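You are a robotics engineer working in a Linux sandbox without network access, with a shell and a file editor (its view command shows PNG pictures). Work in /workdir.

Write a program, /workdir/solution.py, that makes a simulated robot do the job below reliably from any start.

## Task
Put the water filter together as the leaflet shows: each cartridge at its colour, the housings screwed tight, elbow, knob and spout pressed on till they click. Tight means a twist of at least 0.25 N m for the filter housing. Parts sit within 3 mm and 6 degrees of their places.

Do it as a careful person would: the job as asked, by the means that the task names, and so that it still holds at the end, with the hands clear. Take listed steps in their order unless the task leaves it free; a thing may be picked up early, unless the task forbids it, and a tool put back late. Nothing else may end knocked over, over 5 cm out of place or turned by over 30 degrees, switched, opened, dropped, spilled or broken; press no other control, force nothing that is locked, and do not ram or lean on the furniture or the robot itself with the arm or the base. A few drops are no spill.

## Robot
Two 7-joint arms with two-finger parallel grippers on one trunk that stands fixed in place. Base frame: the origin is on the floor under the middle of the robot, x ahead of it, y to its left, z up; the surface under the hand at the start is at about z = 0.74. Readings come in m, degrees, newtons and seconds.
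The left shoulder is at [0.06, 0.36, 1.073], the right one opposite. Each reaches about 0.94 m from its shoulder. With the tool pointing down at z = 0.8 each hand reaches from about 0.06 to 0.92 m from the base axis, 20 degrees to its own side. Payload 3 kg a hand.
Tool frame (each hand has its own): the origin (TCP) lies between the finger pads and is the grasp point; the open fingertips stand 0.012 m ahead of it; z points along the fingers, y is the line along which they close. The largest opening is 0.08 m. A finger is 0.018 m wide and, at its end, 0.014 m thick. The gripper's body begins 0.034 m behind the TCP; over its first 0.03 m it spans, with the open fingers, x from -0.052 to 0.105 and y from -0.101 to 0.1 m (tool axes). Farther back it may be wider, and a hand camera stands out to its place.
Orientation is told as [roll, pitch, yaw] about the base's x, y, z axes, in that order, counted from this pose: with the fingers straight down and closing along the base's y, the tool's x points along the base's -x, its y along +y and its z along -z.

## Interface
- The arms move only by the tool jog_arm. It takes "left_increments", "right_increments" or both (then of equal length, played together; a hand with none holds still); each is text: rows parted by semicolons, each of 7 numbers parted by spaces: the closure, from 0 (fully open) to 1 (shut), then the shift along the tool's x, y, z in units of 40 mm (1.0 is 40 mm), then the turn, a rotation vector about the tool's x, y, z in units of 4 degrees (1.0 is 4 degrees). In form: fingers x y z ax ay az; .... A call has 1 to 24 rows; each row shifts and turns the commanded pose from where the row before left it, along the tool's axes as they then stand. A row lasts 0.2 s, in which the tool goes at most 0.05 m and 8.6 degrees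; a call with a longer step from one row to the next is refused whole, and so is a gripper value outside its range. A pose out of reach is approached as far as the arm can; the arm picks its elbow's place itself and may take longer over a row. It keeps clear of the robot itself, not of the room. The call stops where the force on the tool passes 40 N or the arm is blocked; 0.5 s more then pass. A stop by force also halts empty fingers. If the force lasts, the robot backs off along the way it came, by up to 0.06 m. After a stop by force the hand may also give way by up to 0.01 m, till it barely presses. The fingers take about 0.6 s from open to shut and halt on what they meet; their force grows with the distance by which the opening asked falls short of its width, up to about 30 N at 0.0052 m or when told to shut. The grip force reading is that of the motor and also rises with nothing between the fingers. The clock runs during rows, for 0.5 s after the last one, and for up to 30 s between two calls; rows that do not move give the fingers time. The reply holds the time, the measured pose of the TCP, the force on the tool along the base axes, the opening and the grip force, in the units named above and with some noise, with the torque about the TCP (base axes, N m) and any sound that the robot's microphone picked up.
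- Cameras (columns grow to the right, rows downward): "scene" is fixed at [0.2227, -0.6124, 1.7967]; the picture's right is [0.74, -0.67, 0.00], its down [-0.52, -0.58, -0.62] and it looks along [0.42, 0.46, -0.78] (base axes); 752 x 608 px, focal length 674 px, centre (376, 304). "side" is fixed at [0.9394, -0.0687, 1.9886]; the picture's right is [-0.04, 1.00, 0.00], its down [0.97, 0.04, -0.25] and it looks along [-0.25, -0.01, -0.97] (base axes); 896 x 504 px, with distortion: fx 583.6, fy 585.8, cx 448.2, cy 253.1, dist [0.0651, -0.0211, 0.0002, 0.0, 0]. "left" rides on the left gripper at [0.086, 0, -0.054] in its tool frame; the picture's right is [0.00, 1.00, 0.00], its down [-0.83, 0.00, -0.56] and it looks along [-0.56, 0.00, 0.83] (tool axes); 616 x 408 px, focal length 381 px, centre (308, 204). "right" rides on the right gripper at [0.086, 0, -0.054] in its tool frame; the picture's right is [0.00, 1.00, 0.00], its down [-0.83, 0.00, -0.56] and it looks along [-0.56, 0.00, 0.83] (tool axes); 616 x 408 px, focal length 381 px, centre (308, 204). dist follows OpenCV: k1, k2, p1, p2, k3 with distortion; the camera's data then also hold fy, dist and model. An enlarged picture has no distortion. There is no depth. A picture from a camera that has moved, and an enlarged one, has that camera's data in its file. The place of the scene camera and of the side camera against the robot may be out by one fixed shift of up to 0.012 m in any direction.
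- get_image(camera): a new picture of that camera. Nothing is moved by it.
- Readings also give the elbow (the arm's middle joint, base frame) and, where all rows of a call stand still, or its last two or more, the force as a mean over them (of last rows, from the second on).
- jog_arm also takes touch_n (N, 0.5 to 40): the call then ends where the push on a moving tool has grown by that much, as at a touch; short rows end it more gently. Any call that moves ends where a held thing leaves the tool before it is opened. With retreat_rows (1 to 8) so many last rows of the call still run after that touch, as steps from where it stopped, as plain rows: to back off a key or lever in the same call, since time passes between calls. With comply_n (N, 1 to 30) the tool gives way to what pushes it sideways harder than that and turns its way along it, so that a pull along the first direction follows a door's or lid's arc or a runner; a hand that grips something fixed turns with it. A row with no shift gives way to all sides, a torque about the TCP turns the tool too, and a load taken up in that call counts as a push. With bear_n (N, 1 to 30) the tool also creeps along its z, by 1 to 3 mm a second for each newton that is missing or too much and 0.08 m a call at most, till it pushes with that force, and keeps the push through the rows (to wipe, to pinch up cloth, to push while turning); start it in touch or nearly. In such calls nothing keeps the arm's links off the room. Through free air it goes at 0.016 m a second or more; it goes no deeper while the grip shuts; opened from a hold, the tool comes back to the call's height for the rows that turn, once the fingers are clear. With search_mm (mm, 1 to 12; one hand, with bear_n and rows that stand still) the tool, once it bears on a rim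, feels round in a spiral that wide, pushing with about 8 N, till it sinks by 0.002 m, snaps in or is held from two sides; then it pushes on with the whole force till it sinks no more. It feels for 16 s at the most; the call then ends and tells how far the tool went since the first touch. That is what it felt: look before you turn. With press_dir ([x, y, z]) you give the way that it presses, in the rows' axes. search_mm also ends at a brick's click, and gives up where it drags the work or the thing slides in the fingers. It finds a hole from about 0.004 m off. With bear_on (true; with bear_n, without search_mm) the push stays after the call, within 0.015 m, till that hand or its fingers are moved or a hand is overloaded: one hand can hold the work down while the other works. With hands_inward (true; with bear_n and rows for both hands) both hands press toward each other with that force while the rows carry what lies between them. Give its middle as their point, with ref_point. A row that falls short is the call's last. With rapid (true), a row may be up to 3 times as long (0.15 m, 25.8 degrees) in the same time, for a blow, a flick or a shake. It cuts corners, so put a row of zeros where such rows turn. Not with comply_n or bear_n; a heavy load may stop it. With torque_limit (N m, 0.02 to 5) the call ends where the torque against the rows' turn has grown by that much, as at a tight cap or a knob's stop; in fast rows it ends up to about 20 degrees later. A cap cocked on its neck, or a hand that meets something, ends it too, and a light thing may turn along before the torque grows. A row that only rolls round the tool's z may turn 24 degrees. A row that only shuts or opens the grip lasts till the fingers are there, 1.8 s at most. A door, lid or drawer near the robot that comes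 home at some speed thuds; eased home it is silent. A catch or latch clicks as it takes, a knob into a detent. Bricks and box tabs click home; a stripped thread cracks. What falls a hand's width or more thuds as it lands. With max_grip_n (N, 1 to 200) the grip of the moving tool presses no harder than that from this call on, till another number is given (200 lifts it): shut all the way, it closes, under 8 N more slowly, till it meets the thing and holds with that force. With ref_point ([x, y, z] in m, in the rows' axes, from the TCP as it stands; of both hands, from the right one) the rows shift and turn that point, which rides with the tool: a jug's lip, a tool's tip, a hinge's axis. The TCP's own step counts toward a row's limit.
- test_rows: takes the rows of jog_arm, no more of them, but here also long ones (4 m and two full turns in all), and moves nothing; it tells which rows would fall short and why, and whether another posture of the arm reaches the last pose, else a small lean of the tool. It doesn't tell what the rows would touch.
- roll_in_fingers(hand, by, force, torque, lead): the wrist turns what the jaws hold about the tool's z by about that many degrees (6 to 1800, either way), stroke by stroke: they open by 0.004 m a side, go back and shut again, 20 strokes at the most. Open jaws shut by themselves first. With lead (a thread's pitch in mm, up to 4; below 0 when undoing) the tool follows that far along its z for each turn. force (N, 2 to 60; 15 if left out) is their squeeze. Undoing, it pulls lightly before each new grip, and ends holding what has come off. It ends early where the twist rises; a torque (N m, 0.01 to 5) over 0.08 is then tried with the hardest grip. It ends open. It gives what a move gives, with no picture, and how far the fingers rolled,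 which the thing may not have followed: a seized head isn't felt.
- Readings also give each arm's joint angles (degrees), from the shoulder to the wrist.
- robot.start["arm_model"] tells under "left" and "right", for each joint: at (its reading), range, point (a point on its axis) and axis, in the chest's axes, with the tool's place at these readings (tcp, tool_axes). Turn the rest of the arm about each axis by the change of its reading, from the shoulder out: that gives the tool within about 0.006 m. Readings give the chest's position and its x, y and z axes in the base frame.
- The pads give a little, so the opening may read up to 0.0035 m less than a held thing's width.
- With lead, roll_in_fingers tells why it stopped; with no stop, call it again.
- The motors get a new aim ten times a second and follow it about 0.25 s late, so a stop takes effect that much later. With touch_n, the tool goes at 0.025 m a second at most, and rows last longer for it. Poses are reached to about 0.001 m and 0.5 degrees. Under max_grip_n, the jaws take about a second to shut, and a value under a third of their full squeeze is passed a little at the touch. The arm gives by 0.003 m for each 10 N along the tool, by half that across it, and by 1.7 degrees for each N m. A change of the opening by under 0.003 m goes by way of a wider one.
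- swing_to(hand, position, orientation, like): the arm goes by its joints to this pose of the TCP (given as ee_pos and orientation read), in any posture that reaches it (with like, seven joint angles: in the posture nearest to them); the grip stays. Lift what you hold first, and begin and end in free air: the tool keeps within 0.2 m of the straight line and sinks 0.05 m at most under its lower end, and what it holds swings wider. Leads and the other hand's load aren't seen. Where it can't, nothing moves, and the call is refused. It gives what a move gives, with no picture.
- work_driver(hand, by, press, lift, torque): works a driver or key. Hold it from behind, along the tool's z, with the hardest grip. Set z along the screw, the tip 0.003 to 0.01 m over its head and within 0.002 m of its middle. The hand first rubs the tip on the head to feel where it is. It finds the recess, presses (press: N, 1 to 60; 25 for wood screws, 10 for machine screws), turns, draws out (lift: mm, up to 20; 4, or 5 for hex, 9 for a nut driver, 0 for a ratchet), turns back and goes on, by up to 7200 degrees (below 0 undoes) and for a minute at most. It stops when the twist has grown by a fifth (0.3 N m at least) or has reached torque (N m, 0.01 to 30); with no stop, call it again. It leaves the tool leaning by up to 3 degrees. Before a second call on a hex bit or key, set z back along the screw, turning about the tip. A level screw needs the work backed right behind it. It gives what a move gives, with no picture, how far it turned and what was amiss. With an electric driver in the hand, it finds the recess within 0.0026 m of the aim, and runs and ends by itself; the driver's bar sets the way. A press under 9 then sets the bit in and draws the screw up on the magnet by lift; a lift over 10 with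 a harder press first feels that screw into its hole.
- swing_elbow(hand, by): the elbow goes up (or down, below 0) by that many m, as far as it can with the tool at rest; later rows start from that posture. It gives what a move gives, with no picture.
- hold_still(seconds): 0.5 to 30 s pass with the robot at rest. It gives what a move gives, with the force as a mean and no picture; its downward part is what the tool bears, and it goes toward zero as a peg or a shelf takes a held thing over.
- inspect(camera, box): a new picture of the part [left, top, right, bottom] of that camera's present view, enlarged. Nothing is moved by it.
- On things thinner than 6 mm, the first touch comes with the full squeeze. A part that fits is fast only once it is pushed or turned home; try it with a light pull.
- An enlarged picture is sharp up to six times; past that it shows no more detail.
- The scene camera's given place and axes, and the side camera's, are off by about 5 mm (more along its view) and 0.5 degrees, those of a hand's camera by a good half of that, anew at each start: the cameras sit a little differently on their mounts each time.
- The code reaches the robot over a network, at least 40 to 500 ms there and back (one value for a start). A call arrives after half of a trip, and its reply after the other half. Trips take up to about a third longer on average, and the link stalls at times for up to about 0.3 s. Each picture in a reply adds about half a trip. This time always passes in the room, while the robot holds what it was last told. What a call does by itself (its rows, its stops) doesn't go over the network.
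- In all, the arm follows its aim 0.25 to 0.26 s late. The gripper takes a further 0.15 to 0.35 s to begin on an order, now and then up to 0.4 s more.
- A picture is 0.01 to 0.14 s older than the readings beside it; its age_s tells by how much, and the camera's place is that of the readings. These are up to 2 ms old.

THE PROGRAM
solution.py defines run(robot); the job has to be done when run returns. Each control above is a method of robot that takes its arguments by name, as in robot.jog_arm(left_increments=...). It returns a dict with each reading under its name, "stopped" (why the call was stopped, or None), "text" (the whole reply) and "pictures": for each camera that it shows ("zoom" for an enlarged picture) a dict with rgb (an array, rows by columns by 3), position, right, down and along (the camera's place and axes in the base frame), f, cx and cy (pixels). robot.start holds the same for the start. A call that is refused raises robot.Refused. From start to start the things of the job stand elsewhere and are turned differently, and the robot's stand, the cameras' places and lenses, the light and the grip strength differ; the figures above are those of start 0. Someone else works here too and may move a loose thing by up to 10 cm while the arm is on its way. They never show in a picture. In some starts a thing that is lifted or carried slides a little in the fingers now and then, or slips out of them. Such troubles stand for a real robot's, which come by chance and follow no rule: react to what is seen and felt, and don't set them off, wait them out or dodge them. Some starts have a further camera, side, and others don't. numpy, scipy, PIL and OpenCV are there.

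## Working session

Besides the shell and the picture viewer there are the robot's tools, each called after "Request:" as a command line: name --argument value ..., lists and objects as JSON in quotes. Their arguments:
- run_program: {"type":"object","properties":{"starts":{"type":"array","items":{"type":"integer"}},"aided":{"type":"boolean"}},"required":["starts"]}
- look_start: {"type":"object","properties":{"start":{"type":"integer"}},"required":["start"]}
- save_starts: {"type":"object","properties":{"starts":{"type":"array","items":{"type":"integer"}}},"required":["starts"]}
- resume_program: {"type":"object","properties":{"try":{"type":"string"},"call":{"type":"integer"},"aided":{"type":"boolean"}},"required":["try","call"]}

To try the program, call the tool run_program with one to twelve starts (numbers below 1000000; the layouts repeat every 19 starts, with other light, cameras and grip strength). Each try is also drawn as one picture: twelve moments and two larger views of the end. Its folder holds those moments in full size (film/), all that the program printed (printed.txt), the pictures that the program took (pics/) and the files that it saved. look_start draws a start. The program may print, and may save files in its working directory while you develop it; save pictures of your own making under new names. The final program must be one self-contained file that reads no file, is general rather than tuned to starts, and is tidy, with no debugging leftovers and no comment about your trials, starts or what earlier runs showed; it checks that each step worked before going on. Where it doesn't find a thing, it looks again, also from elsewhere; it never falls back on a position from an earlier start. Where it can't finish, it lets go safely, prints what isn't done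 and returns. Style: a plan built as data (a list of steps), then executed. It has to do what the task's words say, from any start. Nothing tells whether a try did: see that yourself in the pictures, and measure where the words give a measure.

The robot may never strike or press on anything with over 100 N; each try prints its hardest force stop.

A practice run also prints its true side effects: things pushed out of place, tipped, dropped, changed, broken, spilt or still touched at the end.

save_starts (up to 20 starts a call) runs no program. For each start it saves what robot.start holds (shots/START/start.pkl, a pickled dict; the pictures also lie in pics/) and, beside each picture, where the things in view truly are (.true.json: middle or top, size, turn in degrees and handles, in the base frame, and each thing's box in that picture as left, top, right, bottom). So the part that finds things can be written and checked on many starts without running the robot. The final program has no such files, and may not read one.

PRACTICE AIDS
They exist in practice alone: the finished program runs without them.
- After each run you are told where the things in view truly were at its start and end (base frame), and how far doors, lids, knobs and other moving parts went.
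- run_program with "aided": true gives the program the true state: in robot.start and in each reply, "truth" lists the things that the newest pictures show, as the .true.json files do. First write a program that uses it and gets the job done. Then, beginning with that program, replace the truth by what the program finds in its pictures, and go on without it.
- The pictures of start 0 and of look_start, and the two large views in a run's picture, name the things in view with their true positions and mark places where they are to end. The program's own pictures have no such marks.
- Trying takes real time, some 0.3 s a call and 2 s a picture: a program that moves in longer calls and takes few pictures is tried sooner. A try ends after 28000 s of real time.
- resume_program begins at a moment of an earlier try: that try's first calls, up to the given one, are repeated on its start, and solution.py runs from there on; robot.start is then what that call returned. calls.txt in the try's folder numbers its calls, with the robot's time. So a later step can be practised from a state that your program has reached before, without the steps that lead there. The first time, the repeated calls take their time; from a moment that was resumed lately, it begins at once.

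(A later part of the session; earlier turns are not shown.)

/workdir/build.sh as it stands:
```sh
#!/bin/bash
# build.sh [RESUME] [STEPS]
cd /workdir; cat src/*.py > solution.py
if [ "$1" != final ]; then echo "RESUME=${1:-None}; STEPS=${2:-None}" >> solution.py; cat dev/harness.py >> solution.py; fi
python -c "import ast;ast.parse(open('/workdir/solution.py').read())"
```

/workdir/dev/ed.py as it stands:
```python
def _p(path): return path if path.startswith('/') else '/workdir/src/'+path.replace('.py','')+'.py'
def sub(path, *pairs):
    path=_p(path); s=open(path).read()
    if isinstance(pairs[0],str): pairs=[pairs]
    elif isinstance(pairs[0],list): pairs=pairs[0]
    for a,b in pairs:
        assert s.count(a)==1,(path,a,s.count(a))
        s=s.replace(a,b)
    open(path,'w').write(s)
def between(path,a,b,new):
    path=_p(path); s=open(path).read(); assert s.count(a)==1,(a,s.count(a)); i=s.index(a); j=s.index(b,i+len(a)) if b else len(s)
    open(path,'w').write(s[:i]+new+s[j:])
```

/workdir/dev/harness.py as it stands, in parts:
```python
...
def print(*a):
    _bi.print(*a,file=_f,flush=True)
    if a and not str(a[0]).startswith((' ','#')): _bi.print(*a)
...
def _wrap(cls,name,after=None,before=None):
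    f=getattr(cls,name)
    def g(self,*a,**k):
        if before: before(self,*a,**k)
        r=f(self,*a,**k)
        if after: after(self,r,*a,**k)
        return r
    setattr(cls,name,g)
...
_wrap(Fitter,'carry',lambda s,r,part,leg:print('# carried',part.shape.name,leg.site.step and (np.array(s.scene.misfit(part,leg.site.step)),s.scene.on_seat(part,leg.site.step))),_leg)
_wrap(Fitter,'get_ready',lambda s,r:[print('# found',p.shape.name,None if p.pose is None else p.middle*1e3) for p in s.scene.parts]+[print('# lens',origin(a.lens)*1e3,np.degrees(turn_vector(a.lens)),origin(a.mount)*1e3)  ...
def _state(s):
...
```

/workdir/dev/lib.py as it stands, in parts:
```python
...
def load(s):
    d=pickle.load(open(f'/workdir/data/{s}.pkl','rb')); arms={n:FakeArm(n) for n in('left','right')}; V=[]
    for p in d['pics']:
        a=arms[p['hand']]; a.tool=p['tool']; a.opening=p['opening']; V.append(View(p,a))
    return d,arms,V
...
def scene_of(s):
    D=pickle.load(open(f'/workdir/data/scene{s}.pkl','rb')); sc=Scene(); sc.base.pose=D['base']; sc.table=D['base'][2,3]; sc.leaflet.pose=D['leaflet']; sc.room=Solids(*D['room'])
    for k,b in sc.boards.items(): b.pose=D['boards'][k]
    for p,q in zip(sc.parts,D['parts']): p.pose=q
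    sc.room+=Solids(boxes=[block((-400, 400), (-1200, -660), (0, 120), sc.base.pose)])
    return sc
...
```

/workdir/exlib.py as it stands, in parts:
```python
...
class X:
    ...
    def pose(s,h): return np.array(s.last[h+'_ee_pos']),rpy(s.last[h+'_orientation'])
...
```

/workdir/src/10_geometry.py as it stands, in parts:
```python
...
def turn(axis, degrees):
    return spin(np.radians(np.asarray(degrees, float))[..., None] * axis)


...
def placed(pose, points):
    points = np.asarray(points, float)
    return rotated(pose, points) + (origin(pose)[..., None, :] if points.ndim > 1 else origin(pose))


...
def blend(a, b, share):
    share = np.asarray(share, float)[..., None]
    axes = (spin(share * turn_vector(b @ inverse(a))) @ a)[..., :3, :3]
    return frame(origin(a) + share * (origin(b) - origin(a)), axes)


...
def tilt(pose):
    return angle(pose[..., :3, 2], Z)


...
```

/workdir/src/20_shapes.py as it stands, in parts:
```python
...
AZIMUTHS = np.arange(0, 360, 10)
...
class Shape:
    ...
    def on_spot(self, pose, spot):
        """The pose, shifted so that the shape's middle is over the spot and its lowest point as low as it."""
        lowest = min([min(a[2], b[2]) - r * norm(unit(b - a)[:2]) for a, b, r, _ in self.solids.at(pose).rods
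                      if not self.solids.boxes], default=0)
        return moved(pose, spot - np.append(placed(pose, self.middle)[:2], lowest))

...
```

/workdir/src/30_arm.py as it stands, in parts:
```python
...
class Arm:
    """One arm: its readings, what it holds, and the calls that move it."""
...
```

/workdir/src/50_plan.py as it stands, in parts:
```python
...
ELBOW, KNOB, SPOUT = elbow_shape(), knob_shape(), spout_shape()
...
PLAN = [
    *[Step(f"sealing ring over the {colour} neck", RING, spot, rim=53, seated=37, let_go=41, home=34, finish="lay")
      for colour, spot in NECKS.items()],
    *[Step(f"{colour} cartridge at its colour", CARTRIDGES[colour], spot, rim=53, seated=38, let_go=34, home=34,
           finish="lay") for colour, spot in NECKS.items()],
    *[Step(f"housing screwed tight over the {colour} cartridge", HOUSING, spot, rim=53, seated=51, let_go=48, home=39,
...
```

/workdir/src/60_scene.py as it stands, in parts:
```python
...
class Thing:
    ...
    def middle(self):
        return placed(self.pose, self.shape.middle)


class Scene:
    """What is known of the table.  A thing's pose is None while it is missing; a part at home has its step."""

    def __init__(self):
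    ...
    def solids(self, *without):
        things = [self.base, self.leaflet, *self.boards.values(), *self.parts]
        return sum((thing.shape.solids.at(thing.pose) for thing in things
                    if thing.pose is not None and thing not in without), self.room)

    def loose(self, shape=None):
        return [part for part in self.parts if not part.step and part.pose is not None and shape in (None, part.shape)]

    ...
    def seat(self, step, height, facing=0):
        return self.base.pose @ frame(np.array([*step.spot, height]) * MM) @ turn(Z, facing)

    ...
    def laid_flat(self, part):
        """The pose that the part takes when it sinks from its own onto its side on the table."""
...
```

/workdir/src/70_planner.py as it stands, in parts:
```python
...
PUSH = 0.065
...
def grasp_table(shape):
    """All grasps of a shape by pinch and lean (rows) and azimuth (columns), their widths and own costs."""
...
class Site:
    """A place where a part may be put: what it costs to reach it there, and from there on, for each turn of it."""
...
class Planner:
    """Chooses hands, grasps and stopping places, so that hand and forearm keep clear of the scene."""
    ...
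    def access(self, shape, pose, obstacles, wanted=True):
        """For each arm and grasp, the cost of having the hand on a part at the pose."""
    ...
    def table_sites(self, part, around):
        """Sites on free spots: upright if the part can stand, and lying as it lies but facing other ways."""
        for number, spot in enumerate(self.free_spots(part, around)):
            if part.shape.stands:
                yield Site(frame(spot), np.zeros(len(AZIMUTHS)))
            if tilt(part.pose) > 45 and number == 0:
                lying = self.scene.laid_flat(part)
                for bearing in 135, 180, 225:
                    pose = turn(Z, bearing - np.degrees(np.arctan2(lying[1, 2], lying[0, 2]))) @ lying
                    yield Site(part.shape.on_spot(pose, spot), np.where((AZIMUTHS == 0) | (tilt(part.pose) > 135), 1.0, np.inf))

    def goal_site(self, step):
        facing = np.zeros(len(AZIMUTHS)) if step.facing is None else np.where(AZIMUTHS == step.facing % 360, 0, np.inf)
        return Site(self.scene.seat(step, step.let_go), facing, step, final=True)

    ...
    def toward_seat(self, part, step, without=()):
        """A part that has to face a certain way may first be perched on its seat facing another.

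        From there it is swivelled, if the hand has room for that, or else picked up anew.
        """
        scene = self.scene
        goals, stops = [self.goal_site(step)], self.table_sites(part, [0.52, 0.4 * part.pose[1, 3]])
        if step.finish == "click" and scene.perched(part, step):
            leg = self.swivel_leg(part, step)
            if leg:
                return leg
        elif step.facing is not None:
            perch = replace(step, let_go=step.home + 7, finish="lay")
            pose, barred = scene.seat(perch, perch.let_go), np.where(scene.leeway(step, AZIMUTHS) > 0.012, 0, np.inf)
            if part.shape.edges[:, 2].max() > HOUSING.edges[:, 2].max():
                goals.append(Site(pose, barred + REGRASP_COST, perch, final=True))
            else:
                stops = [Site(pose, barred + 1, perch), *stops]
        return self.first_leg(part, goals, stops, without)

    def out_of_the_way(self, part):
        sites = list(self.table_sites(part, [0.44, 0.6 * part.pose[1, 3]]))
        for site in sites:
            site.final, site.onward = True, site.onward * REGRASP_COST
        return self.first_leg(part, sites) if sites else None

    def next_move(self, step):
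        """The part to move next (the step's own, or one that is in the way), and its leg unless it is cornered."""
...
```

```bash
cd /workdir/dev; export OMP_NUM_THREADS=1; python - <<'EOF'
from lib import *
sc=scene_of(2); st=pickle.load(open(f'/workdir/shots/2/start.pkl','rb')); rob=types.SimpleNamespace(start=st)
arms=[Arm(rob,n,dict(st)) for n in('left','right')]; pl=Planner(sc,arms)
for step in PLAN[:11]:
    p=sc.loose(step.shape)[0]; p.step=step; p.pose=sc.seat(step,step.home,step.facing or 0)
k=sc.loose(KNOB)[0]; k.pose=k.pose@KNOB.upside_down; print(k.middle)
G,W,O=grasp_table(KNOB)
print('own',O.min(1))
a=pl.access(KNOB,k.pose,sc.solids(k))+O; print('pick',a.min((0,2)))
for s in pl.table_sites(k,[.52,0]):
    a=pl.access(KNOB,s.pose,sc.solids(k))+O; print(tilt(s.pose),s.pose[2,3],a.min((0,2)))
s=pl.goal_site(PLAN[11]); a=pl.access(KNOB,s.pose,sc.solids(k))+O; print('goal',a.min((0,2)))
EOF
```

```text
[ 0.7 -0.2  0.8]
own [1.3 0.9 0.6 0.3 0.2 0.1 0.1 0.  0.  0.  0.1 0.1 0.2 0.3 0.6 0.9 1.3 2.8 2.4 2.1 1.8 inf inf inf inf inf inf inf inf inf 1.8 2.1 2.4 2.8]
pick [inf inf inf inf inf inf inf inf inf inf inf inf inf inf inf inf inf inf inf inf 2.5 inf inf inf inf inf inf inf inf inf inf inf inf inf]
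0.00011459665254114654 0.7400641982523455 [inf inf inf 1.1 0.3 0.2 0.1 0.  0.  0.  0.1 1.2 inf inf inf inf inf inf inf inf inf inf inf inf inf inf inf inf inf inf inf inf inf inf]
90.00011549347094 0.7548642456216069 [1.4 1.7 inf inf inf inf inf inf inf inf inf inf inf inf inf 1.5 1.4 2.9 2.5 3.2 inf inf inf inf inf inf inf inf inf inf 2.6 2.2 2.4 2.9]
90.00011549347094 0.7548642456216069 [1.4 1.3 3.1 inf inf inf inf inf inf inf inf inf inf 2.1 1.5 1.3 1.4 2.9 2.5 3.3 inf inf inf inf inf inf inf inf inf inf 3.1 2.2 2.5 2.9]
90.00011549347094 0.7548642456216069 [1.4 1.5 2.7 inf inf inf inf inf inf inf inf inf inf 1.6 1.  1.2 1.4 2.9 2.5 3.5 inf inf inf inf inf inf inf inf inf inf 2.9 2.4 2.5 2.9]
0.00011459665254114654 0.7400641982523455 [inf inf inf 1.1 0.3 0.2 0.1 0.1 0.4 0.1 0.1 1.2 inf inf inf inf inf inf inf inf inf inf inf inf inf inf inf inf inf inf inf inf inf inf]
goal [inf 2.9 2.2 1.5 inf inf inf inf inf inf 1.7 0.7 1.  1.5 inf inf inf inf inf inf inf inf inf inf inf inf inf inf inf inf inf inf inf inf]
```

```bash
cd /workdir/dev; export OMP_NUM_THREADS=1; grep -n "def blend" -A8 ../src/10_geometry.py; python - <<'EOF'
from ed import sub
sub('70_planner', '''        """Sites on free spots: upright if the part can stand, and lying as it lies but facing other ways."""
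''','''        """Sites on free spots: upright if the part can stand, and lying but facing other ways.

        A part that stands on its head is only tipped so far that it sinks onto its side.
        """
''')
sub('70_planner', '''                lying = self.scene.laid_flat(part)
                for bearing in 135, 180, 225:
                    pose = turn(Z, bearing - np.degrees(np.arctan2(lying[1, 2], lying[0, 2]))) @ lying
                    yield Site(part.shape.on_spot(pose, spot), np.where((AZIMUTHS == 0) | (tilt(part.pose) > 135), 1.0, np.inf))
''','''                on_its_head = tilt(part.pose) > 135
                lying = blend(part.pose, self.scene.laid_flat(part), np.array([0.78 if on_its_head else 1]))[0]
                for bearing in 135, 180, 225:
                    pose = turn(Z, bearing - np.degrees(np.arctan2(lying[1, 2], lying[0, 2]))) @ lying
                    yield Site(part.shape.on_spot(pose, spot), np.where((AZIMUTHS == 0) | on_its_head, 1.0, np.inf))
''')
EOF
python - <<'EOF'
from lib import *
sc=scene_of(2); st=pickle.load(open(f'/workdir/shots/2/start.pkl','rb')); rob=types.SimpleNamespace(start=st)
arms=[Arm(rob,n,dict(st)) for n in('left','right')]; pl=Planner(sc,arms)
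for step in PLAN[:11]:
    p=sc.loose(step.shape)[0]; p.step=step; p.pose=sc.seat(step,step.home,step.facing or 0)
k=sc.loose(KNOB)[0]; k.pose=k.pose@KNOB.upside_down
for i in range(4):
    part,leg=pl.next_move(PLAN[11])
    print(part.shape.name,tilt(part.pose),leg and (leg.cost,leg.arm.name,tilt(leg.site.pose),bool(leg.site.step),180-tilt(leg.start@leg.grasp)))
    if not leg or leg.site.final: break
    part.pose=leg.site.pose@turn(Z,leg.facing); part.pose=sc.laid_flat(part)
EOF
```

```text
92:def blend(a, b, share):
93-    share = np.asarray(share, float)[..., None]
94-    axes = (spin(share * turn_vector(b @ inverse(a))) @ a)[..., :3, :3]
95-    return frame(origin(a) + share * (origin(b) - origin(a)), axes)
96-
97-
98-def apart(a, b):
99-    """How far two poses differ, in metres and in degrees."""
100-    return norm(origin(a) - origin(b)), np.degrees(norm(turn_vector(a @ inverse(b))))
knob 179.9998854065279 None
```

```bash
cd /workdir/dev; export OMP_NUM_THREADS=1; sed -i 's/np.array(\[0.78 if on_its_head else 1\]))\[0\]/0.78 if on_its_head else 1)/' ../src/70_planner.py; python - <<'EOF'
from lib import *
sc=scene_of(2); st=pickle.load(open(f'/workdir/shots/2/start.pkl','rb')); rob=types.SimpleNamespace(start=st)
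arms=[Arm(rob,n,dict(st)) for n in('left','right')]; pl=Planner(sc,arms)
for step in PLAN[:11]:
    p=sc.loose(step.shape)[0]; p.step=step; p.pose=sc.seat(step,step.home,step.facing or 0)
k=sc.loose(KNOB)[0]; k.pose=k.pose@KNOB.upside_down; print(k.middle)
G,W,O=grasp_table(KNOB)
a=pl.access(KNOB,k.pose,sc.solids(k))+O; print('pick',a.min((0,2))[17:], np.argwhere(np.isfinite(a)))
for s in pl.table_sites(k,[.52,0]):
    a=pl.access(KNOB,s.pose,sc.solids(k))+O; print(tilt(s.pose),s.pose[2,3],a.min((0,2)), np.argwhere(np.isfinite(a[:,20])).T)
EOF
```

```text
[ 0.7 -0.2  0.8]
pick [inf inf inf 2.5 inf inf inf inf inf inf inf inf inf inf inf inf inf] [[ 0 20  1]
 [ 0 20  2]
 [ 0 20  3]
 [ 0 20  4]
 [ 0 20  5]
 [ 0 20  6]
 [ 0 20  8]
 [ 1 20  1]
 [ 1 20  2]
 [ 1 20  3]
 [ 1 20  4]
 [ 1 20  5]
 [ 1 20  6]
 [ 1 20  7]
 [ 1 20  8]
 [ 1 20 11]
 [ 1 20 12]
 [ 1 20 21]
 [ 1 20 22]
 [ 1 20 23]
 [ 1 20 24]
 [ 1 20 25]
 [ 1 20 26]
 [ 1 20 27]
 [ 1 20 28]
 [ 1 20 29]
 [ 1 20 30]
 [ 1 20 31]]
0.00011459665254114654 0.7400641982523455 [inf inf inf 1.1 0.3 0.2 0.1 0.  0.  0.  0.1 1.2 inf inf inf inf inf inf inf inf inf inf inf inf inf inf inf inf inf inf inf inf inf inf] []
109.80009008486607 0.7619496016398464 [2.3 inf inf inf inf inf inf inf inf inf inf inf inf inf inf inf 2.3 3.4 2.5 2.1 1.9 inf inf inf inf inf inf inf inf inf 1.8 2.1 2.7 3.8] [[ 0  0  0  1  1  1]
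 [17 18 19 17 18 19]]
109.80009008486607 0.7619496016398464 [1.9 inf inf inf inf inf inf inf inf inf inf inf inf inf 3.  1.9 1.9 3.4 2.6 2.1 1.9 inf inf inf inf inf inf inf inf inf 1.9 2.1 2.6 3.4] [[ 0  0  0  1  1  1]
 [17 18 19 17 18 19]]
109.80009008486608 0.7619496016398464 [2.  inf inf inf inf inf inf inf inf inf inf inf inf inf 2.4 1.3 1.6 3.  2.5 2.1 2.  inf inf inf inf inf inf inf inf inf 2.  2.1 2.5 3.5] [[ 0  0  0  1  1  1]
 [17 18 19 17 18 19]]
0.00011459665254114654 0.7400641982523455 [inf inf inf 1.1 0.3 0.2 0.1 0.1 0.4 0.1 0.1 1.2 inf inf inf inf inf inf inf inf inf inf inf inf inf inf inf inf inf inf inf inf inf inf] []
```

```bash
cd /workdir/dev; export OMP_NUM_THREADS=1; python - <<'EOF'
from ed import sub
sub('70_planner', '''        scene = self.scene
        goals, stops = [self.goal_site(step)]''','''        scene = self.scene
        if tilt(part.pose) > 135:
            return self.out_of_the_way(part)
        goals, stops = [self.goal_site(step)]''')
sub('70_planner', '''                on_its_head = tilt(part.pose) > 135
                lying = blend(part.pose, self.scene.laid_flat(part), 0.78 if on_its_head else 1)
''','''                lying = blend(part.pose, self.scene.laid_flat(part), 0.78 if part.on_its_head else 1)
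''')
sub('70_planner', '''| on_its_head, 1.0''','''| part.on_its_head, 1.0, np.inf))#X''')
sub('70_planner', '''#X, np.inf))''','')
sub('70_planner', '''if tilt(part.pose) > 135:''','if part.on_its_head:')
sub('60_scene', '''        return placed(self.pose, self.shape.middle)
''','''        return placed(self.pose, self.shape.middle)

    @property
    def on_its_head(self):
        return tilt(self.pose) > 135
''')
sub('/workdir/dev/harness.py', '''_wrap(Fitter,'get_ready',''','''_wrap(Fitter,'lift_out',None,lambda s,part,leg:print(f"# ROUGH {part.shape.name} {part.middle*1e3} tilt {tilt(part.pose):.0f} {leg.arm.name} t{180-tilt(leg.start@leg.grasp):.0f} c{leg.cost:.1f} w{leg.width}"))
_wrap(Fitter,'push_free',None,lambda s,part:print(f"# PUSH {part.shape.name} {part.middle*1e3} tilt {tilt(part.pose):.0f}"))
_wrap(Fitter,'get_ready',''')
EOF
grep -n "on_its_head" ../src/*.py
python - <<'EOF'
from lib import *
sc=scene_of(2); st=pickle.load(open(f'/workdir/shots/2/start.pkl','rb')); rob=types.SimpleNamespace(start=st)
arms=[Arm(rob,n,dict(st)) for n in('left','right')]; pl=Planner(sc,arms)
for step in PLAN[:11]:
    p=sc.loose(step.shape)[0]; p.step=step; p.pose=sc.seat(step,step.home,step.facing or 0)
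k=sc.loose(KNOB)[0]; k.pose=k.pose@KNOB.upside_down
for i in range(4):
    part,leg=pl.next_move(PLAN[11])
    print(part.shape.name,tilt(part.pose),leg and (leg.cost,leg.arm.name,tilt(leg.site.pose),bool(leg.site.step),180-tilt(leg.start@leg.grasp)))
    if not leg or leg.site.step: break
    part.pose=leg.site.pose@turn(Z,leg.facing); part.pose=sc.laid_flat(part)
EOF
cd /workdir; ./build.sh None None
```

```text
../src/60_scene.py:21:    def on_its_head(self):
../src/70_planner.py:150:                lying = blend(part.pose, self.scene.laid_flat(part), 0.78 if part.on_its_head else 1)
../src/70_planner.py:153:                    yield Site(part.shape.on_spot(pose, spot), np.where((AZIMUTHS == 0) | part.on_its_head, 1.0, np.inf))
../src/70_planner.py:247:        if part.on_its_head:
knob 179.9998854065279 (np.float64(6.10109952852137), 'right', np.float64(109.80009008486607), False, np.float64(45.000000000114596))
knob 90.00000000006231 (np.float64(4.686479088658814), 'left', np.float64(0.1093657763269762), True, np.float64(15.000234196310998))
```

Request:
run_program --starts '[35,36,37,45,49,50]' --aided true

```text
start 35: the program ran to its end; ended at 1284 s after 875 calls; force stops 0; side effects: none; picture: runs/025_start35/film.png
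truly, at the start (base frame, m): sealing ring middle [0.575, 0.167, 0.76], turned 91.0 degrees; sediment cartridge middle [0.728, 0.31, 0.795], turned -149.0 degrees; sealing ring middle [0.67, 0.169, 0.76], turned 91.0 degrees; carbon cartridge middle [0.44, 0.124, 0.787], turned -129.0 degrees; sealing ring middle [0.765, 0.17, 0.76], turned 91.0 degrees; mineral cartridge middle [0.619, 0.244, 0.795], turned 44.0 degrees; thimble strainer middle [0.684, -0.509, 0.754], turned 125.0 degrees; filter housing middle [0.523, -0.465, 0.802], turned -54.0 degrees; filter housing middle [0.615, -0.581, 0.767], turned -11.0 degrees; filter housing middle [0.801, -0.437, 0.802], turned -30.0 degrees; inlet elbow middle [0.613, -0.413, 0.77], turned 35.0 degrees; tap knob middle [0.69, -0.367, 0.76], turned -19.0 degrees; swivel spout middle [0.803, -0.284, 0.75], turned -174.0 degrees; housing board middle [0.667, -0.377, 0.754], turned -90.0 degrees; water filter base middle [0.667, -0.072, 0.768], turned -90.0 degrees
truly, at the end (base frame, m): sealing ring middle [0.697, -0.157, 0.776], turned 91.0 degrees; sediment cartridge middle [0.696, 0.013, 0.821], turned -169.0 degrees; sealing ring middle [0.697, 0.013, 0.776], turned 72.0 degrees; carbon cartridge middle [0.695, -0.071, 0.821], turned 41.0 degrees; sealing ring middle [0.696, -0.071, 0.776], turned 69.0 degrees; mineral cartridge middle [0.696, -0.157, 0.821], turned 21.0 degrees; thimble strainer middle [0.628, 0.028, 0.788], turned -56.0 degrees; filter housing middle [0.696, -0.072, 0.833], turned -24.0 degrees; filter housing middle [0.696, -0.157, 0.833], turned -105.0 degrees; filter housing middle [0.696, 0.013, 0.833], turned 2.0 degrees; inlet elbow middle [0.628, 0.036, 0.796], turned -90.0 degrees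; tap knob middle [0.628, -0.072, 0.79], turned -150.0 degrees; swivel spout middle [0.628, -0.196, 0.847], turned -90.0 degrees
blue cartrid..t its colour: the blue cartridge slipped out
housing scre..ue cartridge: the housing is not where it was
spout clicke..nto its post: reaching: fell short
freeing the ..ing the hand: letting go: fell short
spout clicke..nto its post: the fingers closed to 0.000 m on the spout
spout clicke..nto its post: the spout slipped out
spout clicke..nto its post: reaching: stopped in row 1 (right hand): TOUCH
spout clicke..nto its post: the spout lies otherwise than planned
The water filter is put together.

start 36: the program ran to its end; ended at 1221 s after 748 calls; force stops 1, the hardest at 40 N; side effects: none; picture: runs/025_start36/film.png
truly, at the start (base frame, m): sealing ring middle [0.559, 0.377, 0.76], turned 89.0 degrees; sediment cartridge middle [0.712, 0.437, 0.795], turned 71.0 degrees; sealing ring middle [0.654, 0.374, 0.76], turned 89.0 degrees; carbon cartridge middle [0.519, 0.504, 0.795], turned 98.0 degrees; sealing ring middle [0.749, 0.372, 0.76], turned 89.0 degrees; mineral cartridge middle [0.567, 0.617, 0.787], turned -146.0 degrees; thimble strainer middle [0.927, -0.181, 0.754], turned -134.0 degrees; filter housing middle [0.527, -0.233, 0.802], turned 10.0 degrees; filter housing middle [0.709, -0.399, 0.767], turned -165.0 degrees; filter housing middle [0.744, -0.251, 0.802], turned -157.0 degrees; inlet elbow middle [0.621, -0.151, 0.77], turned -103.0 degrees; tap knob middle [0.685, -0.134, 0.76], turned -84.0 degrees; swivel spout middle [0.742, -0.175, 0.758], turned 84.0 degrees; cartridge board middle [0.655, 0.429, 0.75], turned -91.0 degrees; water filter base middle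 [0.667, 0.128, 0.768], turned -90.0 degrees; housing board middle [0.658, -0.192, 0.754], turned -84.0 degrees
truly, at the end (base frame, m): sealing ring middle [0.695, 0.044, 0.776], turned 58.0 degrees; sediment cartridge middle [0.692, 0.213, 0.821], turned 51.0 degrees; carbon cartridge middle [0.694, 0.128, 0.821], turned -120.0 degrees; sealing ring middle [0.694, 0.129, 0.776], turned 176.0 degrees; mineral cartridge middle [0.695, 0.044, 0.821], turned 164.0 degrees; thimble strainer middle [0.626, 0.227, 0.788], turned -136.0 degrees; filter housing middle [0.694, 0.128, 0.833], turned -151.0 degrees; filter housing middle [0.695, 0.043, 0.833], turned 36.0 degrees; filter housing middle [0.693, 0.213, 0.833], turned 47.0 degrees; inlet elbow middle [0.625, 0.236, 0.796], turned -90.0 degrees; tap knob middle [0.626, 0.128, 0.79], turned 96.0 degrees; swivel spout middle [0.627, 0.004, 0.847], turned -90.0 degrees; lemon curd jar middle [0.442, -0.622, 0.775], turned -90.0 degrees
black cartri..t its colour: the black cartridge slipped out
spout clicke..nto its post: the spout slipped out
spout clicke..nto its post: the spout slipped out
The water filter is put together.

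start 37: the program ran to its end; ended at 1160 s after 696 calls; force stops 0; side effects: none; picture: runs/025_start37/film.png
truly, at the start (base frame, m): sealing ring middle [0.621, 0.332, 0.76], turned 88.0 degrees; sediment cartridge middle [0.772, 0.492, 0.795], turned -35.0 degrees; sealing ring middle [0.716, 0.328, 0.76], turned 88.0 degrees; carbon cartridge middle [0.669, 0.229, 0.784], turned 52.0 degrees; sealing ring middle [0.811, 0.324, 0.76], turned 88.0 degrees; mineral cartridge middle [0.728, 0.42, 0.795], turned 144.0 degrees; thimble strainer middle [0.49, -0.173, 0.754], turned -57.0 degrees; filter housing middle [0.62, -0.359, 0.802], turned 79.0 degrees; filter housing middle [0.707, -0.32, 0.802], turned 90.0 degrees; filter housing middle [0.87, -0.461, 0.767], turned -161.0 degrees; inlet elbow middle [0.679, -0.102, 0.753], turned 21.0 degrees; tap knob middle [0.738, -0.205, 0.76], turned -90.0 degrees; swivel spout middle [0.837, -0.251, 0.753], turned -90.0 degrees; water filter base middle [0.717, 0.078, 0.768], turned -90.0 degrees; cartridge board middle [0.719, 0.383, 0.75], turned -92.0 degrees; housing board middle [0.707, -0.26, 0.754], turned -90.0 degrees
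truly, at the end (base frame, m): sealing ring middle [0.743, -0.007, 0.776], turned 147.0 degrees; sediment cartridge middle [0.742, 0.163, 0.821], turned -65.0 degrees; sealing ring middle [0.742, 0.163, 0.776], turned 57.0 degrees; carbon cartridge middle [0.742, 0.078, 0.821], turned 6.0 degrees; sealing ring middle [0.742, 0.078, 0.776], turned 67.0 degrees; mineral cartridge middle [0.742, -0.006, 0.821], turned 104.0 degrees; thimble strainer middle [0.675, 0.178, 0.788], turned 103.0 degrees; filter housing middle [0.742, 0.078, 0.833], turned -79.0 degrees; filter housing middle [0.743, 0.163, 0.833], turned -59.0 degrees; filter housing middle [0.742, -0.007, 0.833], turned -42.0 degrees; inlet elbow middle [0.675, 0.186, 0.796], turned -90.0 degrees; tap knob middle [0.674, 0.078, 0.79], turned -15.0 degrees; swivel spout middle [0.674, -0.046, 0.847], turned -90.0 degrees
The water filter is put together.

start 45: the program ran to its end; ended at 1288 s after 853 calls; force stops 0; side effects: none; picture: runs/025_start45/film.png
truly, at the start (base frame, m): sealing ring middle [0.56, 0.276, 0.76], turned 86.0 degrees; sediment cartridge middle [0.731, 0.358, 0.795], turned -21.0 degrees; sealing ring middle [0.655, 0.269, 0.76], turned 86.0 degrees; carbon cartridge middle [0.669, 0.506, 0.758], turned 167.0 degrees; sealing ring middle [0.75, 0.263, 0.76], turned 86.0 degrees; mineral cartridge middle [0.634, 0.351, 0.795], turned 172.0 degrees; thimble strainer middle [0.774, 0.051, 0.754], turned -62.0 degrees; filter housing middle [0.548, -0.332, 0.802], turned 63.0 degrees; filter housing middle [0.649, -0.32, 0.802], turned -169.0 degrees; filter housing middle [0.864, -0.438, 0.767], turned -124.0 degrees; inlet elbow middle [0.679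, -0.132, 0.753], turned 1.0 degrees; tap knob middle [0.737, -0.26, 0.76], turned -175.0 degrees; swivel spout middle [0.834, -0.24, 0.753], turned -91.0 degrees; housing board middle [0.664, -0.276, 0.754], turned -93.0 degrees; cartridge board middle [0.659, 0.324, 0.75], turned -94.0 degrees; water filter base middle [0.667, 0.028, 0.768], turned -90.0 degrees
truly, at the end (base frame, m): sealing ring middle [0.695, -0.055, 0.776], turned -145.0 degrees; sediment cartridge middle [0.695, 0.115, 0.821], turned -40.0 degrees; sealing ring middle [0.694, 0.029, 0.776], turned 34.0 degrees; carbon cartridge middle [0.695, 0.029, 0.821], turned 178.0 degrees; sealing ring middle [0.695, 0.115, 0.776], turned 46.0 degrees; mineral cartridge middle [0.696, -0.055, 0.821], turned 153.0 degrees; thimble strainer middle [0.627, 0.13, 0.788], turned -102.0 degrees; filter housing middle [0.695, 0.03, 0.833], turned 83.0 degrees; filter housing middle [0.695, 0.115, 0.833], turned -58.0 degrees; filter housing middle [0.696, -0.055, 0.833], turned 68.0 degrees; inlet elbow middle [0.627, 0.137, 0.796], turned -90.0 degrees; tap knob middle [0.627, 0.029, 0.79], turned 47.0 degrees; swivel spout middle [0.629, -0.095, 0.847], turned -89.0 degrees
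housing scre..ue cartridge: the housing slipped out
housing scre..ue cartridge: the housing slipped out
housing scre..ue cartridge: the housing slipped out
The water filter is put together.

start 49: the program ran to its end; ended at 1137 s after 696 calls; force stops 0; side effects: none; picture: runs/025_start49/film.png
truly, at the start (base frame, m): sealing ring middle [0.625, 0.237, 0.76], turned 93.0 degrees; sediment cartridge middle [0.786, 0.385, 0.795], turned 13.0 degrees; sealing ring middle [0.72, 0.242, 0.76], turned 93.0 degrees; carbon cartridge middle [0.406, 0.194, 0.787], turned 100.0 degrees; sealing ring middle [0.815, 0.247, 0.76], turned 93.0 degrees; mineral cartridge middle [0.658, 0.327, 0.795], turned 66.0 degrees; thimble strainer middle [0.851, -0.031, 0.754], turned 94.0 degrees; filter housing middle [0.583, -0.375, 0.802], turned -145.0 degrees; filter housing middle [0.712, -0.355, 0.802], turned -97.0 degrees; filter housing middle [0.854, -0.377, 0.802], turned 145.0 degrees; inlet elbow middle [0.659, -0.227, 0.77], turned -84.0 degrees; tap knob middle [0.71, -0.207, 0.76], turned 171.0 degrees; swivel spout middle [0.84, -0.281, 0.754], turned 78.0 degrees; cartridge board middle [0.718, 0.297, 0.75], turned -87.0 degrees; housing board middle [0.717, -0.327, 0.754], turned -90.0 degrees; water filter base middle [0.717, -0.022, 0.768], turned -90.0 degrees
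truly, at the end (base frame, m): sealing ring middle [0.743, -0.107, 0.776], turned -55.0 degrees; sediment cartridge middle [0.744, 0.062, 0.821], turned -107.0 degrees; sealing ring middle [0.745, 0.063, 0.776], turned -7.0 degrees; carbon cartridge middle [0.743, -0.023, 0.821], turned -79.0 degrees; sealing ring middle [0.744, -0.023, 0.776], turned 22.0 degrees; mineral cartridge middle [0.743, -0.107, 0.821], turned -144.0 degrees; thimble strainer middle [0.676, 0.078, 0.788], turned 35.0 degrees; filter housing middle [0.744, -0.107, 0.833], turned -145.0 degrees; filter housing middle [0.744, 0.063, 0.833], turned 103.0 degrees; filter housing middle [0.744, -0.022, 0.833], turned -56.0 degrees; inlet elbow middle [0.676, 0.086, 0.796], turned -90.0 degrees; tap knob middle [0.676, -0.022, 0.79], turned 85.0 degrees; swivel spout middle [0.676, -0.146, 0.847], turned -90.0 degrees
The water filter is put together.

start 50: the program ran to its end; ended at 1530 s after 869 calls; force stops 0; side effects: none; picture: runs/025_start50/film.png
truly, at the start (base frame, m): sealing ring middle [0.607, 0.215, 0.76], turned 91.0 degrees; sediment cartridge middle [0.911, 0.276, 0.787], turned 79.0 degrees; sealing ring middle [0.702, 0.216, 0.76], turned 91.0 degrees; carbon cartridge middle [0.626, 0.474, 0.787], turned -148.0 degrees; sealing ring middle [0.797, 0.218, 0.76], turned 91.0 degrees; mineral cartridge middle [0.759, 0.479, 0.787], turned 171.0 degrees; thimble strainer middle [0.638, -0.44, 0.762], turned 88.0 degrees; filter housing middle [0.507, -0.367, 0.767], turned -79.0 degrees; filter housing middle [0.639, -0.373, 0.802], turned -90.0 degrees; filter housing middle [0.847, -0.374, 0.802], turned -141.0 degrees; inlet elbow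 middle [0.679, -0.303, 0.77], turned -145.0 degrees; tap knob middle [0.723, -0.198, 0.758], turned -35.0 degrees; swivel spout middle [0.8, -0.263, 0.758], turned -83.0 degrees; housing board middle [0.717, -0.327, 0.754], turned -90.0 degrees; water filter base middle [0.717, -0.022, 0.768], turned -90.0 degrees; cartridge board middle [0.702, 0.271, 0.75], turned -89.0 degrees
truly, at the end (base frame, m): sealing ring middle [0.745, -0.106, 0.776], turned -105.0 degrees; sediment cartridge middle [0.745, 0.063, 0.821], turned 89.0 degrees; sealing ring middle [0.746, 0.063, 0.776], turned 70.0 degrees; carbon cartridge middle [0.744, -0.022, 0.821], turned 172.0 degrees; sealing ring middle [0.746, -0.023, 0.776], turned 169.0 degrees; mineral cartridge middle [0.746, -0.107, 0.821], turned 131.0 degrees; thimble strainer middle [0.677, 0.078, 0.788], turned -101.0 degrees; filter housing middle [0.745, -0.107, 0.833], turned 30.0 degrees; filter housing middle [0.745, 0.063, 0.833], turned 109.0 degrees; filter housing middle [0.745, -0.022, 0.833], turned -135.0 degrees; inlet elbow middle [0.677, 0.086, 0.796], turned -88.0 degrees; tap knob middle [0.677, -0.022, 0.79], turned -100.0 degrees; swivel spout middle [0.677, -0.146, 0.847], turned -90.0 degrees
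housing scre..ck cartridge: the housing slipped out
housing scre..ue cartridge: the housing slipped out
housing scre..ue cartridge: the housing slipped out
housing scre..ue cartridge: the housing slipped out
elbow clicke..to the inlet: the elbow slipped out
elbow clicke..to the inlet: the elbow lies otherwise than planned
elbow clicke..to the inlet: reaching: stopped in row 1 (right hand): TOUCH
elbow clicke..to the inlet: the elbow lies otherwise than planned
elbow clicke..to the inlet: reaching: None
The water filter is put together.
```

```bash
cd /workdir/dev; for s in 35 36 37 45 49 50; do tail -1 ../runs/025_start$s/log.txt; done; grep -n "limit at" ../runs/025_start36/log.txt | cut -c1-260; ./sm 025_start45 8 9; ./sm 025_start50 7 9 | grep -v "^[0-9]* load"
```

```text
# END real 2064s cpu 257s pics 202
# END real 1870s cpu 181s pics 174
# END real 1803s cpu 158s pics 156
# END real 2035s cpu 213s pics 186
# END real 1809s cpu 160s pics 156
# END real 2190s cpu 218s pics 210
143:   107 t185 jog_a l (1, '0.18')  [694.5 128.5 788. ] [0.0, -11.1, 160.4] F [-0.86, 1.3, 2.46] M [-0.01, 0.0, -0.01] w 0.0632 ['stopped in row 1 (left hand): the force on the tool passed its limit at 40 N (the readings are from after the ']
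438 STEP 8 housing screwed tight over the blue c at call 438 real 1068s cpu 106s
438 LEG strainer [775.9 51.9 755.2] tilt 0 -> [420.6 -89.5 741.2] left p0 a0 t0 r160/-10 c2.0 f190 swNone
445 watch strainer [774.4 51.2 741.2] err [0.4 0.2 1.2] tilt 0.0/0
455 load strainer dtool [-0.4 0.5 -0.9] [-0.1 -0.2 -0. ] sup 0.63 err [0.8 -0.1 2.5] tilt 0.4/0
465 watch strainer [420.3 -88.5 741.2] err [0.3 0.5 1.2] tilt 0.0/0
465 carried strainer None
465 LEG housing [864.3 -437.4 767.7] tilt 91 -> [498.6 88.5 769.2] right p3 a-75 t14 r-34/-135 c9.1 f0 swNone
472 watch housing [820.2 -407.8 768.3] err [0.7 -0. 1.2] tilt 90.1/90
480 w 0.0 [r6 the held thing left the tool
480 housing scre..ue c: the housing slipped out
490 LEG housing [832.7 -413.1 773.3] tilt 96 -> [420.6 -209.5 741.2] right p1 a-90 t20 r146/70 c6.5 f230 swNone
496 watch housing [787.8 -383.8 778.5] err [-0.2 1.1 1.6] tilt 95.2/95
504 504 swing_to REFUSED it found no way there; nothing moved {hand: right,position:
505 w 0.0 [heard: thud,stopped (right hand): the held thing left the tool; the commanded p
505 housing scre..ue c: the housing slipped out
515 LEG housing [423.7 -369.5 769.3] tilt 90 -> home right p0 a30 t60 r74/151 c2.7 f150 swNone
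521 watch housing [408.4 -420.7 768.7] err [0.6 0.9 0.9] tilt 89.8/90
528 w 0.0001 [heard: thud,r8 the held thing left the tool; the
528 housing scre..ue c: the housing slipped out
538 LEG housing [392.8 -397. 768.4] tilt 90 -> home right p0 a30 t60 r77/151 c3.1 f150 swNone
544 watch housing [380.6 -448.6 768.6] err [0.3 0.9 0.8] tilt 89.8/90
553 load housing dtool [-1.1 0.7 0.6] [-0.1 -0. 0.2] sup 0.60 err [-0.5 -0.7 1.5] tilt 0.2/0
556 load housing dtool [-0.2 0. 0.3] [0.1 0.1 -0.2] sup 0.71 err [-0.5 -0.3 1.8] tilt 0.4/0
569 watch housing [697.9 -53.8 789.5] err [-0.3 1. 1.2] tilt 0.3/0
569 carried housing (array([0.5,0.3,48.3]),True)
612 watch housing [696.8 -54.6 779.7] err [0.7 0.5 0.4] tilt 0.1/0
315 STEP 7 housing screwed tight over the black c at call 315 real 843s cpu 85s
315 LEG housing [847.8 -374.2 802. ] tilt 0 -> home right p0 a0 t0 r-90/-60 c0.0 f30 swNone
322 watch housing [846.6 -374.4 748.3] err [-0.4 -0.3 0. ] tilt 0.1/0
330 w 0.0001 [r4 the held thing left the tool
330 housing scre..ck c: the housing slipped out
340 LEG housing [843.8 -374.7 802. ] tilt 0 -> home right p0 a0 t0 r-70/-60 c0.0 f10 swNone
346 watch housing [843.6 -374.7 748.2] err [-0.3 -0.7 -0. ] tilt 0.1/0
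372 watch housing [745.1 -22.4 787.1] err [-0. -0.1 -1.2] tilt 0.3/0
372 carried housing (array([0.1,0.3,46.8]),True)
408 watch housing [745.5 -22.4 779.1] err [0.5 -0.4 -0.1] tilt 0.1/0
408 STEP 8 housing screwed tight over the blue c at call 408 real 1080s cpu 96s
408 LEG housing [507.9 -367.7 767.7] tilt 90 -> [470.6 -102.3 740.3] right p1 a-75 t15 r12/50 c6.3 f230 swNone
414 watch housing [560.1 -356.8 767.5] err [0.5 -0.6 0.7] tilt 89.8/90
421 w 0.0003 [r6 the held thing left the tool
421 housing scre..ue c: the housing slipped out
431 LEG housing [494. -279.9 768. ] tilt 90 -> [490.6 -82.3 740.3] right p1 a-75 t15 r16/70 c6.4 f250 swNone
437 watch housing [546.1 -265.6 768.4] err [0.2 0.1 0.3] tilt 90.0/90
456 watch housing [490. -83.6 740.3] err [-0. -1.6 0. ] tilt 0.0/0
456 carried housing None
456 LEG housing [490. -83.6 794. ] tilt 0 -> home right p0 a0 t0 r130/-70 c0.0 f50 swNone
462 watch housing [489.9 -82.4 740.2] err [-0.1 -0.5 -0. ] tilt 0.1/0
469 w 0.0 [r5 the held thing left the tool
469 housing scre..ue c: the housing slipped out
479 LEG housing [548. -103.5 767.8] tilt 91 -> [470.6 77.7 740.3] left p1 a-75 t19 r161/-60 c6.2 f110 swNone
486 watch housing [498.7 -84.3 768.4] err [0.9 -0.4 0.4] tilt 90.0/90
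505 watch housing [471.4 78.6 740.3] err [-0.6 -1.3 0. ] tilt 0.0/0
505 carried housing None
505 LEG housing [471.4 78.7 794. ] tilt 0 -> home right p0 a0 t0 r-40/-70 c0.0 f80 swNone
512 watch housing [471.3 79.2 740.2] err [-0.8 -0.9 -0. ] tilt 0.0/0
519 w 0.0 [heard: thud,r6 the held thing left the tool; the co
519 housing scre..ue c: the housing slipped out
530 LEG housing [407.4 30.1 768.3] tilt 90 -> home left p0 a30 t60 r-143/-50 c3.3 f310 swNone
536 watch housing [449.5 63.5 768.1] err [-0.3 -0. 0.2] tilt 89.9/90
561 watch housing [744.6 -106.9 788.3] err [-0.2 0. 0. ] tilt 0.3/0
561 carried housing (array([1.1,0.3,48. ]),True)
599 watch housing [745.6 -107.4 778. ] err [0.5 -0.4 -1.3] tilt 0.1/0
```

```bash
cd /workdir/dev; ./sm 025_start35 12 | cut -c1-140; ./sm 025_start50 10 11| cut -c1-140
```

```text
706 STEP 12 spout clicked onto its post at call 706 real 1594s cpu 136s
706 LEG spout [803.8 -286.6 750.4] tilt 92 -> [528.3 -144. 756.7] right p15 a-20 t15 r21/59 c17.6 f0 swNone
713 watch spout [835.1 -353.3 756.5] err [0.5 -1.9 1.4] tilt 94.1/94
715 spout clicke..nto its post: reaching: fell short
718 freeing the ..ing the hand: letting go: fell short
725 LEG spout [804.2 -285.3 750.9] tilt 94 -> [493.8 -44.6 756.7] right p22 a-30 t26 r-114/16 c18.5 f0 swNone
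731 watch spout [835.6 -353.7 756.9] err [1. -2.3 1.6] tilt 94.3/94
736 spout clicke..nto its post: the fingers closed to 0.000 m on the spout
757 watch spout [836.7 -355.5 756.2] err [0.4 -1.5 1.1] tilt 94.1/94
757 LEG spout [806.4 -287.5 751.1] tilt 94 -> [493.8 -44.6 756.7] right p23 a20 t17 r65/-165 c18.8 f0 swNone
763 watch spout [837.1 -357.1 756.7] err [0.6 -3.2 1.4] tilt 94.3/94
772 w 0.0015 [heard: thud]
772 spout clicke..nto its post: the spout slipped out
782 LEG spout [516. -157.7 751.3] tilt 94 -> home right p0 a-75 t19 r46/-120 c11.6 f330 swNone
788 watch spout [581.9 -125. 756.7] err [1.6 2.2 1.6] tilt 94.2/94
792 spout clicke..nto its post: reaching: r1 TOUCH
803 LEG spout [516.3 -157.3 747.8] tilt 93 -> home right p0 a-75 t18 r46/170 c10.0 f270 swNone
809 watch spout [581.9 -125. 756.9] err [1.5 2.3 1.7] tilt 94.2/94
809 spout clicke..nto its post: the spout lies otherwise than planned
809 LEG spout [515.5 -158.7 751.7] tilt 94 -> home right p0 a-75 t22 r47/-110 c13.8 f330 swNone
816 watch spout [582.2 -125. 756.4] err [1.9 2.2 1.4] tilt 94.1/94
825 load spout dtool [0.4 -0.4 -0.2] [-0. 0.1 0.5] sup 0.74 err [-0.2 -1.6 -3.1] tilt 0.6/1
828 load spout dtool [0.1 -0. -0.1] [0. -0. -0.1] sup 0.77 err [-0.4 -1.7 -2.2] tilt 0.3/0
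852 watch spout [628.5 -172. 775.5] err [1.5 -0.6 -3. ] tilt 0.1/0
852 carried spout (array([0.7,0.1,34. ]),np.False_)
852 LEG spout [649.5 -184.6 846. ] tilt 0 -> home right p5 a0 t0 r149/90 c0.7 f-90 sw-59.179086587496215
857 watch spout [628.2 -171.1 775.5] err [1. 0.1 -3. ] tilt 0.0/0
865 w 0.0095 [heard: snap,"r2 TOUCH
873 watch spout [628.4 -171.8 775.5] err [0.5 -0.3 -1. ] tilt 0.1/0
873 carried spout (array([0.7,0.1,34. ]),np.True_)
875 The water filter is put together.
875 END real 2064s cpu 257s pics 202
631 STEP 10 elbow clicked onto the inlet at call 631 real 1633s cpu 138s
631 LEG elbow [679. -303.9 769.7] tilt 0 -> home right p0 a-30 t30 r54/110 c0.8 f90 swNone
637 watch elbow [671.6 -308.9 748.3] err [-0.8 -1.3 -0.3] tilt 0.0/0
645 w 0.0002 [stopped (right hand): the held thing left the tool
645 elbow clicke..to the inlet: the elbow slipped out
655 LEG elbow [723.1 -301.9 765. ] tilt 81 -> home right p1 a-60 t31 r-93/-170 c8.1 f90 swNone
661 watch elbow [733.4 -323.2 762.3] err [-0.1 -1.4 0.1] tilt 72.5/73
661 elbow clicke..to the inlet: the elbow lies otherwise than planned
661 LEG elbow [723.9 -302.4 764.1] tilt 72 -> home right p1 a30 t44 r86/20 c3.3 f90 swNone
668 watch elbow [733.7 -323.2 762.2] err [-0.1 -1.6 0.2] tilt 71.8/73
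672 elbow clicke..to the inlet: reaching: r1 TOUCH
683 LEG elbow [722.9 -301.9 765.6] tilt 81 -> home right p1 a-60 t31 r-93/-170 c9.3 f90 swNone
689 watch elbow [733.7 -323.5 762.1] err [0.2 -1.7 -0.2] tilt 72.7/73
689 elbow clicke..to the inlet: the elbow lies otherwise than planned
689 LEG elbow [724.2 -302.7 763.8] tilt 73 -> home right p1 a30 t45 r86/20 c4.9 f90 swNone
696 watch elbow [733.6 -323.3 762.4] err [-0.1 -1.6 0.2] tilt 72.3/73
700 elbow clicke..to the inlet: reaching: None
711 LEG elbow [723. -301.8 765.3] tilt 81 -> seat right p1 a-75 t14 r-87/180 c9.9 f70 swNone
717 watch elbow [733.4 -322.7 762.3] err [-0.2 -0.9 -0. ] tilt 72.7/73
725 725 swing_to REFUSED it found no way there; nothing moved {hand: right,position:
727 load elbow dtool [0.4 0.1 0.2] [0.2 -0.8 -0.8] sup 0.71 err [-0.2 0.4 0.2] tilt 1.0/0
730 load elbow dtool [-0.1 -0.4 0.6] [0.5 0.7 0.5] sup 0.81 err [-0.2 0.2 -0.2] tilt 1.0/1
750 watch elbow [679.1 77.6 774.3] err [1.6 0.2 -1.2] tilt 0.0/0
750 carried elbow (array([0.4,0. ,34.1]),np.False_)
750 LEG elbow [681.6 85.2 795.8] tilt 0 -> home right p3 a30 t30 r-19/0 c1.1 f90 sw18.690879579665875
756 watch elbow [678.9 76.9 774.4] err [1.5 -0.5 -1.2] tilt 0.0/0
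764 w 0.0452 [heard: snap,"r2 TOUCH
773 watch elbow [678. 77.6 774.3] err [-0.3 -0.4 -0.2] tilt 0.0/0
773 carried elbow (array([0.5,0. ,34. ]),np.True_)
```

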